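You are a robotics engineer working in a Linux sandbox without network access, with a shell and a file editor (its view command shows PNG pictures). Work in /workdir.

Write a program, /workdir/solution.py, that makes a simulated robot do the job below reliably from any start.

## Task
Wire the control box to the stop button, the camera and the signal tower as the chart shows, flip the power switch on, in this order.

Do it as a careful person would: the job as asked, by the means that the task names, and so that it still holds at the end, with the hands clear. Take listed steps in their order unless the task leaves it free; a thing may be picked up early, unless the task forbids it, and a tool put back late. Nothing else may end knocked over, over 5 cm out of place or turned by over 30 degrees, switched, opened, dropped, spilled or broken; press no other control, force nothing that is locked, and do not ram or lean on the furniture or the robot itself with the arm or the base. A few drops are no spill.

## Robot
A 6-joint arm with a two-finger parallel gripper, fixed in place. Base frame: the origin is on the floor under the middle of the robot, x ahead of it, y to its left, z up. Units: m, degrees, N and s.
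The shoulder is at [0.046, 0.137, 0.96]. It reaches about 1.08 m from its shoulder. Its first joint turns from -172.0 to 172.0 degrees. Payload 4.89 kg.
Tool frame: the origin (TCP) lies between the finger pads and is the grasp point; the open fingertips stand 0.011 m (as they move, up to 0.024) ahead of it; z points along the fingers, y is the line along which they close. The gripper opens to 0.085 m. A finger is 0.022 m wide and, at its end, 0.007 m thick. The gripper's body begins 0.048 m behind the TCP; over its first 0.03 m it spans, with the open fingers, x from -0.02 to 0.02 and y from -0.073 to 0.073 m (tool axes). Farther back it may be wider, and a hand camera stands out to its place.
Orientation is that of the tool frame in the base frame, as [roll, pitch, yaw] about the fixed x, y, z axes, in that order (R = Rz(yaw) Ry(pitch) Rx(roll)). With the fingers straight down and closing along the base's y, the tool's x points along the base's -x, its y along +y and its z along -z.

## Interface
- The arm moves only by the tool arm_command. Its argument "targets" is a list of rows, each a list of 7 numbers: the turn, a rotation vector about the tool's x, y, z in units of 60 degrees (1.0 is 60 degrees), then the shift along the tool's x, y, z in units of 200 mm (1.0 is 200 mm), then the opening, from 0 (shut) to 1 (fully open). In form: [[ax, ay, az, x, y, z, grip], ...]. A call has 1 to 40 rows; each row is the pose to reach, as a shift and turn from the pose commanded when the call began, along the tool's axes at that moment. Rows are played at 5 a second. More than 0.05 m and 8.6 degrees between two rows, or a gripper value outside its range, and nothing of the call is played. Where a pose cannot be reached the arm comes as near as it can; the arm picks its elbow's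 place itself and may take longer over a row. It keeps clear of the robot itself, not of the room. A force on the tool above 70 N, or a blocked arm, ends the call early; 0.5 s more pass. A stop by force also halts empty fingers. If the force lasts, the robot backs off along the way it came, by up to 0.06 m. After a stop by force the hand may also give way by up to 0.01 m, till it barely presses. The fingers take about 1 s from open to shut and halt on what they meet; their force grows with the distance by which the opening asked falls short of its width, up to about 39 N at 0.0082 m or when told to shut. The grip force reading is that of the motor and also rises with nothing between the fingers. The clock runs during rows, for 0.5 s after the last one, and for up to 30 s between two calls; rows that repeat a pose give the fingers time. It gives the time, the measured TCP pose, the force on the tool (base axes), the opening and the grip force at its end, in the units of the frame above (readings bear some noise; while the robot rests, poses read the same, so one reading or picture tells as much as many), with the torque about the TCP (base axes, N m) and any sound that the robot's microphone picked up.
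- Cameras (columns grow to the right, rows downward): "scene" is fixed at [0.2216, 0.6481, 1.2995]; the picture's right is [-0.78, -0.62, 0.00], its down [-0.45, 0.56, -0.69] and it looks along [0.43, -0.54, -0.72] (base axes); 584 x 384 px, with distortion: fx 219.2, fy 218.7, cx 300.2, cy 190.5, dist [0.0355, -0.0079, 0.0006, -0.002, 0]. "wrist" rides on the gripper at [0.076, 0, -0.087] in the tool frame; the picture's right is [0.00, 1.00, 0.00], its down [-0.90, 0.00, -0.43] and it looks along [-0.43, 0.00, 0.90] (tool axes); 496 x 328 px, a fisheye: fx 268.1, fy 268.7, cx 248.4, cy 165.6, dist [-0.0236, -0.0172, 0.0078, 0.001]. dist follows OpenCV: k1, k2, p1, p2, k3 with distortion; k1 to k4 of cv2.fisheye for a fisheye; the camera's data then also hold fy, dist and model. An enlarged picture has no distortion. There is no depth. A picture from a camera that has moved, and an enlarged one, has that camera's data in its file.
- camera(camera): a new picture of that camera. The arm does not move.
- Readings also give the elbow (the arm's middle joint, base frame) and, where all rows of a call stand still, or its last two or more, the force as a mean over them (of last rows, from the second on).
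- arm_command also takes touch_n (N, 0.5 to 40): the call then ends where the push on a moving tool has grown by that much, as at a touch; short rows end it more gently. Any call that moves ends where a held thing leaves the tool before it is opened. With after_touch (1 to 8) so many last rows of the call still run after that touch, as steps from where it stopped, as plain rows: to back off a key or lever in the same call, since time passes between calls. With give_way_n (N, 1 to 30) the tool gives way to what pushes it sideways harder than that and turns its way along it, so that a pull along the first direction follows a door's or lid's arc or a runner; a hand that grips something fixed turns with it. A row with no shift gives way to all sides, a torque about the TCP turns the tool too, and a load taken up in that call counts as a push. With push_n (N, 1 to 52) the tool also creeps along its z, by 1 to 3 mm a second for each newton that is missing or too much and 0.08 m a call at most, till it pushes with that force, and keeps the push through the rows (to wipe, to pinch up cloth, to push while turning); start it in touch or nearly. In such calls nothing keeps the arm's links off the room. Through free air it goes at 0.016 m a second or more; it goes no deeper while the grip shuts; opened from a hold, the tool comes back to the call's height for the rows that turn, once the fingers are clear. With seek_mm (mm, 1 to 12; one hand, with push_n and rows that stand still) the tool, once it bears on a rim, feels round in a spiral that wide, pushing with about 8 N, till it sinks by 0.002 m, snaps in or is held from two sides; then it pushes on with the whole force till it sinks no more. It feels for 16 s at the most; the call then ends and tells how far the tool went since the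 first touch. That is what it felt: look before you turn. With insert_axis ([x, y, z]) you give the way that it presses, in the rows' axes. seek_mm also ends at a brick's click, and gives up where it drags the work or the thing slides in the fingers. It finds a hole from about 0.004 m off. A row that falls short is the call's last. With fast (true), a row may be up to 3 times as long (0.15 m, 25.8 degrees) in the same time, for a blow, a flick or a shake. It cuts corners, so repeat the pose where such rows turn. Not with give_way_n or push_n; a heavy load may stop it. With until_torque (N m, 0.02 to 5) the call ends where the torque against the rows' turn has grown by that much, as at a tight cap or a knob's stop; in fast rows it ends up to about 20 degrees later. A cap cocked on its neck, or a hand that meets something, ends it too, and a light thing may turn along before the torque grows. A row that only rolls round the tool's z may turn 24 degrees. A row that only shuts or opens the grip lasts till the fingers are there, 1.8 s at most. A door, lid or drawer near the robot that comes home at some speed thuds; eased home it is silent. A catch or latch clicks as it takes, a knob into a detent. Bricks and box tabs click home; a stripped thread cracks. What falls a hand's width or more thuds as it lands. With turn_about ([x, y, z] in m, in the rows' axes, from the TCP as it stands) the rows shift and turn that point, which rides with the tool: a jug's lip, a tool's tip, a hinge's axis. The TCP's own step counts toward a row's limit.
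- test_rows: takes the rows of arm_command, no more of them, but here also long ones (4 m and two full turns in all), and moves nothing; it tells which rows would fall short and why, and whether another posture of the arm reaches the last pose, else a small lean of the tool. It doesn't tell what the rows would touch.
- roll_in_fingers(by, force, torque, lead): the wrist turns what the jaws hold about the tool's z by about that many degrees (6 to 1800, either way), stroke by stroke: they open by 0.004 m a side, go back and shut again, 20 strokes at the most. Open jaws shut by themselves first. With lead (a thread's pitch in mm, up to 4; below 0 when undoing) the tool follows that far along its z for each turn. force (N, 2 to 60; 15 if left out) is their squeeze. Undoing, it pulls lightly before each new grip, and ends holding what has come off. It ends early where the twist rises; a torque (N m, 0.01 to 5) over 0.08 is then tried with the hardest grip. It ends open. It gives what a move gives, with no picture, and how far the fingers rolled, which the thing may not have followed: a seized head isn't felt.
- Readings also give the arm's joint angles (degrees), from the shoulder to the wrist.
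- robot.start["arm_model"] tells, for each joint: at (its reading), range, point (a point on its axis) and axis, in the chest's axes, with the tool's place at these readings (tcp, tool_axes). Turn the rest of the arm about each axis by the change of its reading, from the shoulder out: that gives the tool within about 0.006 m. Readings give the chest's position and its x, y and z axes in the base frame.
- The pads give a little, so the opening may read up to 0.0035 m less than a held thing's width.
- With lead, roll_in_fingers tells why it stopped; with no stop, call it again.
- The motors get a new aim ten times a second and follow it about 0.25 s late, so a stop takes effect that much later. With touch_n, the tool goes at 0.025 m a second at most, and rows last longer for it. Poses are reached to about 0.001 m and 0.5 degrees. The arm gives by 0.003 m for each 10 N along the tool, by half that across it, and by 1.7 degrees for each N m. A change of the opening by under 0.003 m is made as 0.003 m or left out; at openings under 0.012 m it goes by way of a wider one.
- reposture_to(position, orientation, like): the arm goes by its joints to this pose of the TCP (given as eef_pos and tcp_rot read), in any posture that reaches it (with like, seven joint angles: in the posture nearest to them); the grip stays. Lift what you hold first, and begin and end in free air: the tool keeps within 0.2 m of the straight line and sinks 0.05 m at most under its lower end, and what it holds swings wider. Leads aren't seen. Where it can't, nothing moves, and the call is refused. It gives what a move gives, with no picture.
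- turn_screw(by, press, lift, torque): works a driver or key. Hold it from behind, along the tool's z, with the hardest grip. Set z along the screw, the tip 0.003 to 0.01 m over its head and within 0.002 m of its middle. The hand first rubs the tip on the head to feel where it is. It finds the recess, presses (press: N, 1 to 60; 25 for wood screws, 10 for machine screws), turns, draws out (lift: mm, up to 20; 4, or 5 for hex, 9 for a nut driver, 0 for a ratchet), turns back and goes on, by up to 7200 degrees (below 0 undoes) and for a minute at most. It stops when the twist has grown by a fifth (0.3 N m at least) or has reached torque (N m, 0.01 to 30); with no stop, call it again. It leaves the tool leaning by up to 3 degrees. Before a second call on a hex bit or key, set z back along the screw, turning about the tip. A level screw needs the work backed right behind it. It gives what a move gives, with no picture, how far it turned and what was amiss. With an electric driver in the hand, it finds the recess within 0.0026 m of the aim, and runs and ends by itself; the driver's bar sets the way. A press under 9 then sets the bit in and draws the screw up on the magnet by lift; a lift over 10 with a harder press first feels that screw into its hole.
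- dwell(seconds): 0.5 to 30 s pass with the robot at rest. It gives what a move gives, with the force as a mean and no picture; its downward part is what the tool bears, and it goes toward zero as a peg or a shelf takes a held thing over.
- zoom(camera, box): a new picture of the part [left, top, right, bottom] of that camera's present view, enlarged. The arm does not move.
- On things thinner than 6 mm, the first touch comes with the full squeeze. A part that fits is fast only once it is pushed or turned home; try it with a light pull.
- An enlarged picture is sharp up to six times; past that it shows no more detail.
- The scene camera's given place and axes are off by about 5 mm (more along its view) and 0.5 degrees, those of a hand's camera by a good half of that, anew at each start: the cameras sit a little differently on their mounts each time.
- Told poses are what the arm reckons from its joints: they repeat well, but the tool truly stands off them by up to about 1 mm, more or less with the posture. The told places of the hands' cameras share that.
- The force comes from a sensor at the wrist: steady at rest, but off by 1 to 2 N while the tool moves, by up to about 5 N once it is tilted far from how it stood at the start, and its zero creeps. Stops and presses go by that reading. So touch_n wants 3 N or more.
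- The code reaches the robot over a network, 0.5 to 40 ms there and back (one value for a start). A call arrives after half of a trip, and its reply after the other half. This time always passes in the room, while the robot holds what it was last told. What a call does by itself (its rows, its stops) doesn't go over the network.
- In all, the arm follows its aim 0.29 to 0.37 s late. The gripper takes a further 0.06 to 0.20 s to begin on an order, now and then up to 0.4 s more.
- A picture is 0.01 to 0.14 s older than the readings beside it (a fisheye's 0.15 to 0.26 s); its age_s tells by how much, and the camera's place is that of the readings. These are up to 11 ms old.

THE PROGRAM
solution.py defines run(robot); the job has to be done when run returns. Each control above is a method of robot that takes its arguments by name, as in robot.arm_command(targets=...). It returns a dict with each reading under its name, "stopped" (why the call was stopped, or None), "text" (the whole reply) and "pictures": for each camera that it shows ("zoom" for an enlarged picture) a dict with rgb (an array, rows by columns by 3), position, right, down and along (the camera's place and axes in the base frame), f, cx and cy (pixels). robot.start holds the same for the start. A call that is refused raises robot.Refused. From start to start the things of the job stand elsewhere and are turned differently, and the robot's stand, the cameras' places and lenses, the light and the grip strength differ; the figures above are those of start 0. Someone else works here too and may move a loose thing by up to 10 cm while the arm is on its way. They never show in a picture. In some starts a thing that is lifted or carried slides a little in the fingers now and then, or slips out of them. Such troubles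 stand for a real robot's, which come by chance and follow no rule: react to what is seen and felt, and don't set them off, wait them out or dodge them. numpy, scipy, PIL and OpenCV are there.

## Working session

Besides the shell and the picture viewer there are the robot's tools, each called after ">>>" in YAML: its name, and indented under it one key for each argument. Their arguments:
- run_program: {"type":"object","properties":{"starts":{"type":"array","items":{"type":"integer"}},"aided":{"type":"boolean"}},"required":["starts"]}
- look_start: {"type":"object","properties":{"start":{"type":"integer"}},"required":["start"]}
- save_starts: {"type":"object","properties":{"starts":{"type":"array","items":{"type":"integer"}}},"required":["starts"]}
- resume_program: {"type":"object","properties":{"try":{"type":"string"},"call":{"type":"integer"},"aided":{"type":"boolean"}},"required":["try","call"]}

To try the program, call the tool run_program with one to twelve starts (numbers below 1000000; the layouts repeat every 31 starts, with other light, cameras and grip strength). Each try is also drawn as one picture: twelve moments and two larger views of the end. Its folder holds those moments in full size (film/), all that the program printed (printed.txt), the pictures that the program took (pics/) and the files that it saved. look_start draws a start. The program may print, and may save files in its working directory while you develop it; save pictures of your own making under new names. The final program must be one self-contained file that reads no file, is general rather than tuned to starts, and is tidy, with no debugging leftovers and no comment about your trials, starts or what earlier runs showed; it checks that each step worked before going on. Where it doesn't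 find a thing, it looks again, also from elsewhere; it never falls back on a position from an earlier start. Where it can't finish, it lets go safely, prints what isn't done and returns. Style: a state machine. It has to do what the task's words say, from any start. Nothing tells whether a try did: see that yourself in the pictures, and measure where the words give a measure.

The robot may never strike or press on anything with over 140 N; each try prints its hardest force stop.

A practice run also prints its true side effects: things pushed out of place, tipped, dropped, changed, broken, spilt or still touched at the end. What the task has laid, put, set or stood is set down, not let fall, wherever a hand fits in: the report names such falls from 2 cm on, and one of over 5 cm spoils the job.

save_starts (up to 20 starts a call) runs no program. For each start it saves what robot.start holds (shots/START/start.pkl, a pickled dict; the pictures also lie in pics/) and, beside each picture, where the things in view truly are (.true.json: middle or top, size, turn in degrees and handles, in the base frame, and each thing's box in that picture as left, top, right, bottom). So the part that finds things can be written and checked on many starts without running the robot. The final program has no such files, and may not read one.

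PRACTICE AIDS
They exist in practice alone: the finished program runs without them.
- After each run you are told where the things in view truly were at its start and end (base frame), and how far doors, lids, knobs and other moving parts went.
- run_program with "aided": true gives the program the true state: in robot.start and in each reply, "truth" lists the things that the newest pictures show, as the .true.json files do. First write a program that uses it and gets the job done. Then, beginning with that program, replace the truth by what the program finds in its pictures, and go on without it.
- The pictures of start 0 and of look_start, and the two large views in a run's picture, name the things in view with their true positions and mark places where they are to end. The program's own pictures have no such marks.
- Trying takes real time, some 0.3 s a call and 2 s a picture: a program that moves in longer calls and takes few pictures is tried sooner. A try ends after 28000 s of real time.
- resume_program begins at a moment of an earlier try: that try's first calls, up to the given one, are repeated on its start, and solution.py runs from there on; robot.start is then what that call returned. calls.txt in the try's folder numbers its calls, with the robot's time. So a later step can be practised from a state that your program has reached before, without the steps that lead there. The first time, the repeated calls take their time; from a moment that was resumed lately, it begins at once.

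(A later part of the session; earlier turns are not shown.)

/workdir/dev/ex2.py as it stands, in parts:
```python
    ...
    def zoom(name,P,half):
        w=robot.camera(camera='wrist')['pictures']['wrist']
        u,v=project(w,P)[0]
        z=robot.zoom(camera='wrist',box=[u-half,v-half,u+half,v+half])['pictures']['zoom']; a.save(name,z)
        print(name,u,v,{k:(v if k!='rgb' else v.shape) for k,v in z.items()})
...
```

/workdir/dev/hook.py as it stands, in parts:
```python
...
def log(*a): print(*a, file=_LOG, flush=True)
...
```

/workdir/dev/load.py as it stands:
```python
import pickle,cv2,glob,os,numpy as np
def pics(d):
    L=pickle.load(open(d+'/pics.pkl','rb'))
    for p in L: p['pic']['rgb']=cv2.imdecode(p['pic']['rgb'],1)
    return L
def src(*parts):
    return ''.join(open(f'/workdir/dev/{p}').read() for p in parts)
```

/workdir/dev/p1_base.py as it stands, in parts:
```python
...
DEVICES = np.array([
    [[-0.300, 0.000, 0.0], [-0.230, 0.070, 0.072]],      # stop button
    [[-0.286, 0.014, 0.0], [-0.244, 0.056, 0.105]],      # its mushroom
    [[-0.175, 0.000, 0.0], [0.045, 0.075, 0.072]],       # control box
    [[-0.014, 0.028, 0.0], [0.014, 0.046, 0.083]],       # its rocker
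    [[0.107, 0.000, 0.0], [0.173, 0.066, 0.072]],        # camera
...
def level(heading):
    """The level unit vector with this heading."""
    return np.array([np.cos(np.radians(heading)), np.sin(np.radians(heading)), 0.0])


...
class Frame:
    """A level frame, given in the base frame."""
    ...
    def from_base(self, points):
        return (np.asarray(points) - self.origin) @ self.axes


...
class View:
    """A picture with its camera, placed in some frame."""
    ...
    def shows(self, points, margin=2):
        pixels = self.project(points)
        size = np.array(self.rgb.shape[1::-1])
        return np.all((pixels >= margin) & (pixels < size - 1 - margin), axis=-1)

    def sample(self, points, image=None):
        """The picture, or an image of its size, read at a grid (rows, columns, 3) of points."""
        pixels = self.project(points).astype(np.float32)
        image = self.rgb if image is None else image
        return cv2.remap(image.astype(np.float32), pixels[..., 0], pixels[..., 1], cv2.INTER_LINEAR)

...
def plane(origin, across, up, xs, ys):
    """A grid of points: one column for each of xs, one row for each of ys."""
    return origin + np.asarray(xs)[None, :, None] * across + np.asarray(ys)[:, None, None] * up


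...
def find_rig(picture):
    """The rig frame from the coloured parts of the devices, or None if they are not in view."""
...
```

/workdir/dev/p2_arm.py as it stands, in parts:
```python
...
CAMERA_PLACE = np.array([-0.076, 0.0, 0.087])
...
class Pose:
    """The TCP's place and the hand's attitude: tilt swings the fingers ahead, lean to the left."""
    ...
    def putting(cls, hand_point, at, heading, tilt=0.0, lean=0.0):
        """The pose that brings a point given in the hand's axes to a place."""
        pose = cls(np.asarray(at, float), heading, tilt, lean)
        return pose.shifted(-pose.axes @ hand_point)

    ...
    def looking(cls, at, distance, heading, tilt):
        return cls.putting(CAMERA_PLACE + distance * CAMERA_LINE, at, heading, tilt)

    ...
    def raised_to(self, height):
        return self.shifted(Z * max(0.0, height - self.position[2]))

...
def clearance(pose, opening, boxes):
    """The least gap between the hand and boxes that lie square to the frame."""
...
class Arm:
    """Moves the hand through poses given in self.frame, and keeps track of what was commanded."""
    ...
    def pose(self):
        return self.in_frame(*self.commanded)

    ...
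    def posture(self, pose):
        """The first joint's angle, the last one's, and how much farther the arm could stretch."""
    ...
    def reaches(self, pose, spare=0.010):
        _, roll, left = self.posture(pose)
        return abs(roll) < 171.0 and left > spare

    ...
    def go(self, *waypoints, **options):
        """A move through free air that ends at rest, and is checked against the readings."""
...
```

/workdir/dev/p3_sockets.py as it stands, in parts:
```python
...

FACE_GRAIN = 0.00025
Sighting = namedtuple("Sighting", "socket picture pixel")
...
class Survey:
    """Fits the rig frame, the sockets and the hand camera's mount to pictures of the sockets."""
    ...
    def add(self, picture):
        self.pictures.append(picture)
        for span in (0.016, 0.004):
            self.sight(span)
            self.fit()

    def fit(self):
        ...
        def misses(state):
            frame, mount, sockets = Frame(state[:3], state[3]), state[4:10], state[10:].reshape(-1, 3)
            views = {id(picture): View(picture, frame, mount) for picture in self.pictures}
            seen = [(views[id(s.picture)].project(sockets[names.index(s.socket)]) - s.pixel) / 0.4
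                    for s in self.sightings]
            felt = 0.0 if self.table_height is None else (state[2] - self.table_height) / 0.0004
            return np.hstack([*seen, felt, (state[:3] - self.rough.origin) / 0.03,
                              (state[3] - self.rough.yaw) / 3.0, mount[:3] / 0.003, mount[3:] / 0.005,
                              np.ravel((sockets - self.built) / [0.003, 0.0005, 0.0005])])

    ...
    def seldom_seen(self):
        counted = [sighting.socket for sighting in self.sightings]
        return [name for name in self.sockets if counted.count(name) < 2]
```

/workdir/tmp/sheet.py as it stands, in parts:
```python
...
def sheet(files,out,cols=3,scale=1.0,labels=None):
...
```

View /workdir/tmp/a.png

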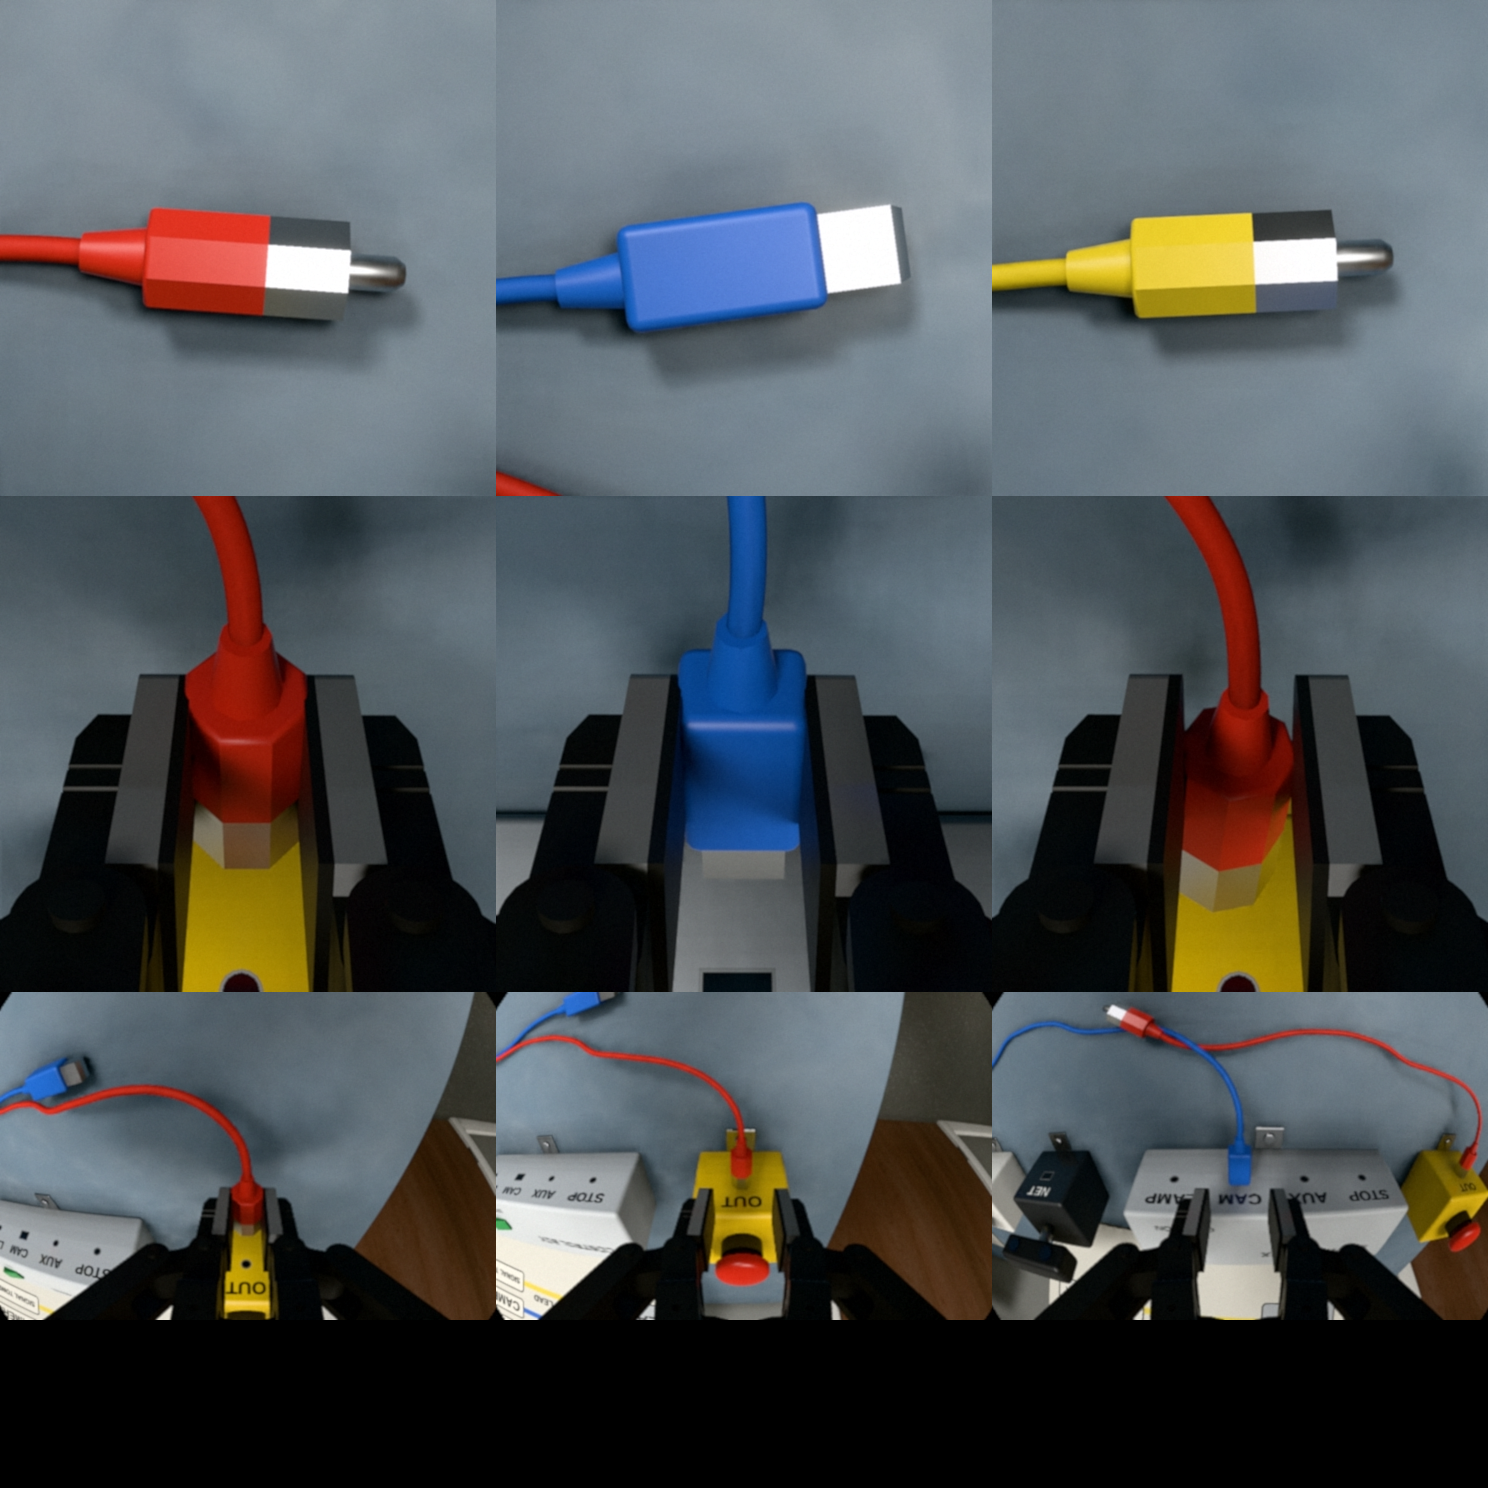

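```bash
cd /workdir
cat > tmp/t1.py <<'E'
import sys;sys.path[:0]=['/workdir/dev','/workdir/tmp']
from load import *;from truths import *
exec(src('p1_base.py','p2_arm.py','p3_sockets.py'))
a=pickle.load(open('runs/010_start0/frontzr.pkl','rb'));b=pickle.load(open('runs/010_start0/frontr.pkl','rb'))
for p in (a,b): print({k:v for k,v in p['pic'].items() if k!='rgb'})
for i in range(31):
    r=rig(i)
    if r is None: continue
    s=pickle.load(open(f'shots/{i}/start.pkl','rb'))
    class R: start=s
    arm=Arm(R);arm.frame=F=Frame(*r)
    sh=F.from_base(arm.shoulder)
    xs=np.arange(-0.4,0.5,0.01)
    L=[x for x in xs if arm.reaches(Pose(np.array([x,-0.23,0.027]),180,20))]
    Rr=[x for x in xs if arm.reaches(Pose(np.array([x,-0.23,0.027]),0,20))]
    sp=[round(arm.posture(Pose(np.array([x,-0.03,0.06]),90,20))[2],2) for x in (-0.265,0.265)]
    print(i,round(r[1]),np.round(sh,2),'L',round(min(L),2),round(max(L),2),len(L),'R',round(min(Rr),2),round(max(Rr),2),len(Rr),sp)
E
python3 tmp/t1.py
```

```text
{'position': array([0.2809, 0.4089, 0.8559]), 'right': array([-1.    , -0.0012,  0.0012]), 'down': array([-0.    ,  0.7003,  0.7138]), 'along': array([-0.0017,  0.7138, -0.7003]), 'f': 1025.8, 'cx': 249.6, 'cy': 62.8, 'age_s': 0.227}
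{'position': array([0.2809, 0.4089, 0.8559]), 'right': array([-1.    , -0.0011,  0.0011]), 'down': array([-0.    ,  0.7003,  0.7138]), 'along': array([-0.0016,  0.7138, -0.7003]), 'f': 268.1, 'cx': 248.4, 'cy': 165.6, 'fy': 268.7, 'dist': array([-0.0236, -0.0172,  0.0078,  0.001 ]), 'model': 'fisheye', 'age_s': 0.207}
0 0 [-0.49 -0.6   0.22] L -0.4 0.26 67 R -0.4 0.43 84 [np.float64(0.4), np.float64(0.03)]
1 0 [-0.38 -0.65  0.22] L -0.4 0.34 75 R -0.4 0.49 90 [np.float64(0.38), np.float64(0.08)]
2 0 [-0.48 -0.6   0.22] L -0.4 0.26 67 R -0.4 0.43 84 [np.float64(0.4), np.float64(0.03)]
3 0 [-0.39 -0.7   0.22] L -0.4 0.31 72 R -0.4 0.48 89 [np.float64(0.33), np.float64(0.05)]
4 0 [-0.49 -0.59  0.22] L -0.4 0.26 67 R -0.4 0.43 84 [np.float64(0.4), np.float64(0.03)]
5 -45 [-0.4  -0.6   0.22] L -0.4 0.34 75 R -0.4 0.49 90 [np.float64(0.42), np.float64(0.1)]
6 0 [-0.34 -0.7   0.22] L -0.4 0.36 77 R -0.4 0.49 90 [np.float64(0.34), np.float64(0.09)]
8 0 [-0.38 -0.64  0.22] L -0.4 0.34 75 R -0.4 0.49 90 [np.float64(0.38), np.float64(0.08)]
9 0 [-0.34 -0.75  0.22] L -0.4 0.33 74 R -0.4 0.49 90 [np.float64(0.29), np.float64(0.05)]
10 0 [-0.34 -0.75  0.22] L -0.4 0.33 74 R -0.4 0.49 90 [np.float64(0.29), np.float64(0.05)]
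11 -45 [-0.5  -0.6   0.22] L -0.4 0.24 65 R -0.4 0.41 82 [np.float64(0.38), np.float64(0.01)]
12 0 [-0.44 -0.6   0.22] L -0.4 0.31 72 R -0.4 0.48 89 [np.float64(0.42), np.float64(0.07)]
13 0 [-0.49 -0.6   0.22] L -0.4 0.26 67 R -0.4 0.43 84 [np.float64(0.4), np.float64(0.03)]
14 0 [-0.49 -0.64  0.22] L -0.4 0.24 65 R -0.4 0.4 81 [np.float64(0.35), np.float64(0.0)]
15 0 [-0.44 -0.7   0.22] L -0.4 0.26 67 R -0.4 0.43 84 [np.float64(0.32), np.float64(0.01)]
16 0 [-0.49 -0.59  0.22] L -0.4 0.26 67 R -0.4 0.43 84 [np.float64(0.4), np.float64(0.03)]
17 0 [-0.38 -0.6   0.22] L -0.4 0.36 77 R -0.4 0.49 90 [np.float64(0.43), np.float64(0.11)]
18 0 [-0.49 -0.6   0.22] L -0.4 0.26 67 R -0.4 0.43 84 [np.float64(0.4), np.float64(0.03)]
21 0 [-0.34 -0.75  0.22] L -0.4 0.33 74 R -0.4 0.49 90 [np.float64(0.29), np.float64(0.05)]
22 0 [-0.38 -0.64  0.22] L -0.4 0.34 75 R -0.4 0.49 90 [np.float64(0.38), np.float64(0.08)]
23 0 [-0.38 -0.65  0.22] L -0.4 0.34 75 R -0.4 0.49 90 [np.float64(0.38), np.float64(0.08)]
24 -90 [ 0.3  -0.74  0.22] L -0.4 0.49 90 R -0.37 0.49 87 [np.float64(0.08), np.float64(0.3)]
25 -135 [ 0.31 -0.7   0.22] L -0.4 0.49 90 R -0.38 0.49 88 [np.float64(0.1), np.float64(0.33)]
26 0 [-0.43 -0.7   0.22] L -0.4 0.26 67 R -0.4 0.43 84 [np.float64(0.32), np.float64(0.01)]
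27 0 [-0.44 -0.7   0.22] L -0.4 0.26 67 R -0.4 0.43 84 [np.float64(0.32), np.float64(0.01)]
28 0 [-0.39 -0.69  0.22] L -0.4 0.31 72 R -0.4 0.48 89 [np.float64(0.33), np.float64(0.05)]
29 0 [-0.44 -0.7   0.22] L -0.4 0.26 67 R -0.4 0.43 84 [np.float64(0.32), np.float64(0.01)]
30 0 [-0.34 -0.64  0.22] L -0.4 0.39 80 R -0.4 0.49 90 [np.float64(0.39), np.float64(0.12)]
```

```bash
cd /workdir && cat > dev/ex8.py <<'E'

def run(robot):
    arm=Arm(robot)
    shot=lambda:robot.camera(camera='wrist')['pictures']['wrist']
    rig=find_rig(robot.start['pictures']['scene'])
    if rig is None:
        for az in (50,20,80,-10,-40):
            arm.go(Pose(level(az)*0.5+Z*1.15,az,15.0)); rig=find_rig(shot())
            if rig: break
    arm.frame=rig
    for x in (0.0,-0.05,-0.1):
        p=Pose.looking(np.array([x,0,0.06]),0.42,90,10)
        if arm.reaches(p): break
    arm.go(p.raised_to(arm.pose.position[2]),p); r2=find_rig(shot()); log('rig',rig,r2)
    sv=Survey(r2); arm.frame=r2
    for x,h,t,d in ((-0.07,90,40,0.25),(-0.2,120,40,0.22),(-0.15,55,30,0.23),(0.02,120,40,0.22),(0.14,90,25,0.24),(0.2,60,40,0.22),(0.24,90,40,0.22)):
        p=Pose.looking(np.array([x,0,0.04]),d,h,t)
        log(x,h,t,arm.posture(p),clearance(p,0.085,DEVICES))
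        if not arm.reaches(p): continue
        arm.go(p); sv.add(shot()); arm.frame=sv.frame
        log('   ',len(sv.sightings),sv.frame,np.round(sv.mount*1e3,1))
    log('SOCK',{k:np.round(v*1e3,1).tolist() for k,v in sv.sockets.items()},sv.seldom_seen())
    p=Pose.putting(CAMERA_PLACE,np.array([0.02,-0.17,0.36]),90,-5)
    log(arm.posture(p))
    arm.go(p); shot()
    robot.zoom(camera='wrist',box=[8,0,256,248]); robot.zoom(camera='wrist',box=[240,0,488,248])
    _pk.dump((sv.frame.origin,sv.frame.yaw,sv.mount),open('sv.pkl','wb'))
E
sed -i 's|mount\[:3\] / 0.003, mount\[3:\] / 0.005,|mount / MOUNT_SPREAD,|; s|^FACE_GRAIN = 0.00025|FACE_GRAIN = 0.00025\nMOUNT_SPREAD = np.array([0.003, 0.003, 0.005, 0.005, 0.005, 0.005])|' dev/p3_sockets.py
cat dev/p1_base.py dev/p2_arm.py dev/p3_sockets.py dev/ex8.py dev/hook.py > solution.py; python3 -c "import solution"; rm -f log.txt
```

```text
(no output)
```

>>> run_program:
  starts: [3,7,11,13,19,24]

```text
start 3: the program ran to its end; ended at 25 s after 20 calls; force stops 0; side effects: none; picture: runs/012_start3/film.png
truly, at the start (base frame, m): red lead middle [0.432, 0.649, 0.743]; red plug middle [0.256, 0.669, 0.748], turned 83.0 degrees; red plug middle [0.609, 0.627, 0.748], turned -97.0 degrees; blue lead middle [0.487, 0.542, 0.743]; blue plug middle [0.284, 0.572, 0.746], turned 81.0 degrees; blue plug middle [0.689, 0.511, 0.746], turned -99.0 degrees; yellow lead middle [0.542, 0.452, 0.743]; yellow plug middle [0.309, 0.456, 0.747], turned 88.0 degrees; yellow plug middle [0.774, 0.442, 0.747], turned -92.0 degrees; power switch middle [0.445, 0.733, 0.816], turned to -10.0 degrees (shut -10.0, open 10.0)
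truly, at the end (base frame, m): red lead middle [0.432, 0.649, 0.743]; red plug middle [0.256, 0.669, 0.748], turned 83.0 degrees; red plug middle [0.609, 0.627, 0.748], turned -97.0 degrees; blue lead middle [0.487, 0.542, 0.743]; blue plug middle [0.284, 0.572, 0.746], turned 81.0 degrees; blue plug middle [0.689, 0.511, 0.746], turned -99.0 degrees; yellow lead middle [0.542, 0.452, 0.743]; yellow plug middle [0.309, 0.456, 0.747], turned 88.0 degrees; yellow plug middle [0.774, 0.442, 0.747], turned -92.0 degrees; power switch middle [0.445, 0.733, 0.816], turned to -10.0 degrees (shut -10.0, open 10.0); wiring chart middle [0.506, 0.947, 0.873], turned -3.0 degrees
truly, parts that move: power switch turns from -10 (shut) to 10 (open) degrees: -10 at the start, -10 to -10 on the way, -10 at the end

start 7: the program ran to its end; ended at 24 s after 20 calls; force stops 0; side effects: none; picture: runs/012_start7/film.png
truly, at the start (base frame, m): red lead middle [0.199, 0.641, 0.743]; red plug middle [0.021, 0.643, 0.748], turned 89.0 degrees; red plug middle [0.376, 0.637, 0.748], turned -91.0 degrees; blue lead middle [0.208, 0.574, 0.743]; blue plug middle [0.004, 0.589, 0.746], turned 86.0 degrees; blue plug middle [0.412, 0.558, 0.746], turned -94.0 degrees; yellow lead middle [0.467, 0.494, 0.743]; yellow plug middle [0.236, 0.52, 0.747], turned 83.0 degrees; yellow plug middle [0.697, 0.461, 0.747], turned -97.0 degrees
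truly, at the end (base frame, m): red lead middle [0.199, 0.641, 0.743]; red plug middle [0.021, 0.643, 0.748], turned 89.0 degrees; red plug middle [0.376, 0.637, 0.748], turned -91.0 degrees; blue lead middle [0.208, 0.574, 0.743]; blue plug middle [0.004, 0.589, 0.746], turned 86.0 degrees; blue plug middle [0.412, 0.558, 0.746], turned -94.0 degrees; yellow lead middle [0.467, 0.494, 0.743]; yellow plug middle [0.236, 0.52, 0.747], turned 83.0 degrees; yellow plug middle [0.697, 0.461, 0.747], turned -97.0 degrees; power switch middle [0.295, 0.732, 0.816], turned to -10.0 degrees (shut -10.0, open 10.0); wiring chart middle [0.225, 0.917, 0.873], turned 0.0 degrees
truly, parts that move: power switch turns from -10 (shut) to 10 (open) degrees: -10 at the start, -10 to -10 on the way, -10 at the end

start 11: the program ran to its end; ended at 24 s after 20 calls; force stops 0; side effects: none; picture: runs/012_start11/film.png
truly, at the start (base frame, m): red lead middle [0.699, 0.115, 0.743]; red plug middle [0.552, 0.215, 0.748], turned 56.0 degrees; red plug middle [0.846, 0.015, 0.748], turned -124.0 degrees; blue lead middle [0.725, -0.059, 0.743]; blue plug middle [0.596, 0.1, 0.746], turned 39.0 degrees; blue plug middle [0.853, -0.218, 0.746], turned -141.0 degrees; yellow lead middle [0.641, -0.06, 0.743]; yellow plug middle [0.477, 0.106, 0.747], turned 44.0 degrees; yellow plug middle [0.8, -0.229, 0.747], turned -136.0 degrees; power switch middle [0.868, 0.097, 0.816], turned to -10.0 degrees (shut -10.0, open 10.0)
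truly, at the end (base frame, m): red lead middle [0.699, 0.115, 0.743]; red plug middle [0.552, 0.215, 0.748], turned 56.0 degrees; red plug middle [0.846, 0.015, 0.748], turned -124.0 degrees; blue lead middle [0.725, -0.059, 0.743]; blue plug middle [0.596, 0.1, 0.746], turned 39.0 degrees; blue plug middle [0.853, -0.218, 0.746], turned -141.0 degrees; yellow lead middle [0.641, -0.06, 0.743]; yellow plug middle [0.477, 0.106, 0.747], turned 44.0 degrees; yellow plug middle [0.8, -0.229, 0.747], turned -136.0 degrees; power switch middle [0.868, 0.097, 0.816], turned to -10.0 degrees (shut -10.0, open 10.0); wiring chart middle [0.918, 0.313, 0.873], turned -39.0 degrees
truly, parts that move: power switch turns from -10 (shut) to 10 (open) degrees: -10 at the start, -10 to -10 on the way, -10 at the end

start 13: the program ran to its end; ended at 24 s after 20 calls; force stops 0; side effects: none; picture: runs/012_start13/film.png
truly, at the start (base frame, m): red lead middle [0.521, 0.49, 0.743]; red plug middle [0.343, 0.48, 0.748], turned 93.0 degrees; red plug middle [0.698, 0.499, 0.748], turned -87.0 degrees; blue lead middle [0.507, 0.407, 0.743]; blue plug middle [0.303, 0.399, 0.746], turned 92.0 degrees; blue plug middle [0.711, 0.412, 0.751], turned -86.0 degrees; yellow lead middle [0.702, 0.406, 0.743]; yellow plug middle [0.471, 0.377, 0.747], turned 96.0 degrees; yellow plug middle [0.934, 0.426, 0.747], turned -84.0 degrees; power switch middle [0.545, 0.632, 0.816], turned to -10.0 degrees (shut -10.0, open 10.0)
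truly, at the end (base frame, m): red lead middle [0.521, 0.49, 0.743]; red plug middle [0.343, 0.48, 0.748], turned 93.0 degrees; red plug middle [0.698, 0.499, 0.748], turned -87.0 degrees; blue lead middle [0.507, 0.407, 0.743]; blue plug middle [0.303, 0.399, 0.746], turned 92.0 degrees; blue plug middle [0.711, 0.412, 0.751], turned -86.0 degrees; yellow lead middle [0.702, 0.406, 0.743]; yellow plug middle [0.471, 0.377, 0.747], turned 96.0 degrees; yellow plug middle [0.934, 0.426, 0.747], turned -84.0 degrees; power switch middle [0.545, 0.632, 0.816], turned to -10.0 degrees (shut -10.0, open 10.0); wiring chart middle [0.452, 0.857, 0.873], turned 2.0 degrees
truly, parts that move: power switch turns from -10 (shut) to 10 (open) degrees: -10 at the start, -10 to -10 on the way, -10 at the end

start 19: the program ran to its end; ended at 25 s after 20 calls; force stops 0; side effects: none; picture: runs/012_start19/film.png
truly, at the start (base frame, m): red lead middle [0.416, 0.502, 0.745]; red plug middle [0.244, 0.459, 0.747], turned 95.0 degrees; red plug middle [0.568, 0.589, 0.748], turned -55.0 degrees; blue lead middle [0.455, 0.526, 0.743]; blue plug middle [0.254, 0.526, 0.746], turned 97.0 degrees; blue plug middle [0.657, 0.512, 0.746], turned -90.0 degrees; yellow lead middle [0.502, 0.559, 0.743]; yellow plug middle [0.271, 0.579, 0.747], turned 84.0 degrees; yellow plug middle [0.733, 0.532, 0.747], turned -96.0 degrees
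truly, at the end (base frame, m): red lead middle [0.416, 0.502, 0.745]; red plug middle [0.244, 0.459, 0.747], turned 95.0 degrees; red plug middle [0.568, 0.589, 0.748], turned -55.0 degrees; blue lead middle [0.455, 0.526, 0.743]; blue plug middle [0.254, 0.526, 0.746], turned 97.0 degrees; blue plug middle [0.657, 0.512, 0.746], turned -90.0 degrees; yellow lead middle [0.502, 0.559, 0.743]; yellow plug middle [0.271, 0.579, 0.747], turned 84.0 degrees; yellow plug middle [0.733, 0.532, 0.747], turned -96.0 degrees; power switch middle [0.495, 0.682, 0.816], turned to -10.0 degrees (shut -10.0, open 10.0); wiring chart middle [0.398, 0.875, 0.873], turned 11.0 degrees
truly, parts that move: power switch turns from -10 (shut) to 10 (open) degrees: -10 at the start, -10 to -10 on the way, -10 at the end

start 24: the program ran to its end; ended at 24 s after 20 calls; force stops 0; side effects: none; picture: runs/012_start24/film.png
truly, at the start (base frame, m): red lead middle [0.729, 0.429, 0.743]; red plug middle [0.733, 0.251, 0.748], turned -179.0 degrees; blue lead middle [0.759, 0.161, 0.743]; blue plug middle [0.744, 0.365, 0.746], turned 4.0 degrees; blue plug middle [0.773, -0.043, 0.746], turned -176.0 degrees; yellow lead middle [0.678, 0.133, 0.743]; yellow plug middle [0.678, 0.365, 0.747], turned -1.0 degrees; yellow plug middle [0.671, -0.1, 0.747], turned 179.0 degrees; power switch middle [0.832, 0.305, 0.816], turned to -10.0 degrees (shut -10.0, open 10.0)
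truly, at the end (base frame, m): red lead middle [0.729, 0.429, 0.743]; red plug middle [0.723, 0.606, 0.748], turned 1.0 degrees; red plug middle [0.733, 0.251, 0.748], turned -179.0 degrees; blue lead middle [0.759, 0.161, 0.743]; blue plug middle [0.744, 0.365, 0.746], turned 4.0 degrees; blue plug middle [0.773, -0.043, 0.746], turned -176.0 degrees; yellow lead middle [0.678, 0.133, 0.743]; yellow plug middle [0.678, 0.365, 0.747], turned -1.0 degrees; yellow plug middle [0.671, -0.1, 0.747], turned 179.0 degrees; power switch middle [0.832, 0.305, 0.816], turned to -10.0 degrees (shut -10.0, open 10.0); wiring chart middle [1.053, 0.275, 0.873], turned -97.0 degrees
truly, parts that move: power switch turns from -10 (shut) to 10 (open) degrees: -10 at the start, -10 to -10 on the way, -10 at the end
```

```bash
cd /workdir && cat > tmp/t_ov.py <<'E'
import sys;sys.path[:0]=['/workdir/dev','/workdir/tmp']
from load import *;from sheet import sheet
exec(src('p1_base.py','p2_arm.py','p3_sockets.py'))
ims=[];sc=[]
for d in sorted(glob.glob('/workdir/runs/012_*')):
    o,yaw,m=pickle.load(open(d+'/sv.pkl','rb'));P=pics(d)
    g=plane(Z*0.006,X,Y,np.arange(-0.42,0.5,0.001),np.arange(0.09,-0.33,-0.001))
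    v=View(P[-3]['pic'],Frame(o,yaw),m); ims.append(v.sample(g).astype(np.uint8)[...,::-1])
    a,b=[View(p['pic'],Frame(o,yaw),m) for p in P[-2:]]
    ims.append(np.where(a.shows(g)[...,None],a.sample(g),b.sample(g)).astype(np.uint8)[...,::-1])
    print(d,a.focal,a.centre,a.rgb.shape,[l for l in open(d+'/log.txt') if l.startswith('SOCK')])
sheet(ims,'/workdir/tmp/a.png',2,0.8)
E
python3 tmp/t_ov.py
```

```text
/workdir/runs/012_start11 [189. 189.] [405. 405.] (496, 496, 3) ["SOCK {'OUT': [-265.1, 0.0, 40.0], 'STOP': [-140.1, -0.1, 40.0], 'AUX': [-90.0, -0.0, 40.0], 'CAM': [-40.0, 0.1, 39.9], 'LAMP': [9.9, -0.0, 40.0], 'NET': [140.1, 0.1, 40.0], 'IN': [265.2, -0.1, 40.0]} []\n"]
/workdir/runs/012_start13 [189. 189.] [405. 405.] (496, 496, 3) ["SOCK {'OUT': [-265.1, 0.1, 40.0], 'STOP': [-140.0, -0.0, 40.0], 'AUX': [-90.0, -0.1, 40.0], 'CAM': [-39.9, -0.0, 40.0], 'LAMP': [9.9, -0.2, 40.1], 'NET': [139.9, 0.1, 40.1], 'IN': [265.1, 0.1, 39.8]} []\n"]
/workdir/runs/012_start19 [189. 189.] [405. 405.] (496, 496, 3) ["SOCK {'OUT': [-264.9, -0.0, 40.1], 'STOP': [-140.1, 0.0, 40.0], 'AUX': [-90.0, 0.1, 39.9], 'CAM': [-40.0, 0.1, 39.9], 'LAMP': [10.0, -0.1, 40.2], 'NET': [140.0, -0.1, 40.0], 'IN': [264.9, 0.1, 39.9]} []\n"]
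/workdir/runs/012_start24 [189. 189.] [405. 405.] (496, 496, 3) ["SOCK {'OUT': [-264.9, 0.1, 40.0], 'STOP': [-140.0, -0.1, 40.0], 'AUX': [-90.1, -0.0, 40.0], 'CAM': [-40.1, 0.1, 39.9], 'LAMP': [10.0, -0.1, 40.0], 'NET': [140.0, 0.1, 40.0], 'IN': [265.0, -0.0, 40.1]} []\n"]
/workdir/runs/012_start3 [189. 189.] [405. 405.] (496, 496, 3) ["SOCK {'OUT': [-265.1, 0.0, 40.0], 'STOP': [-140.0, -0.1, 40.0], 'AUX': [-90.0, -0.0, 40.0], 'CAM': [-40.0, 0.1, 39.9], 'LAMP': [10.0, 0.0, 40.0], 'NET': [140.0, -0.0, 40.1], 'IN': [264.9, -0.0, 40.1]} []\n"]
/workdir/runs/012_start7 [189. 189.] [405. 405.] (496, 496, 3) ["SOCK {'OUT': [-264.7, -0.1, 40.2], 'STOP': [-140.0, -0.0, 40.0], 'AUX': [-90.0, 0.1, 40.0], 'CAM': [-40.0, 0.1, 39.9], 'LAMP': [10.0, 0.1, 40.0], 'NET': [139.9, -0.1, 40.0], 'IN': [264.8, -0.0, 39.9]} []\n"]
```

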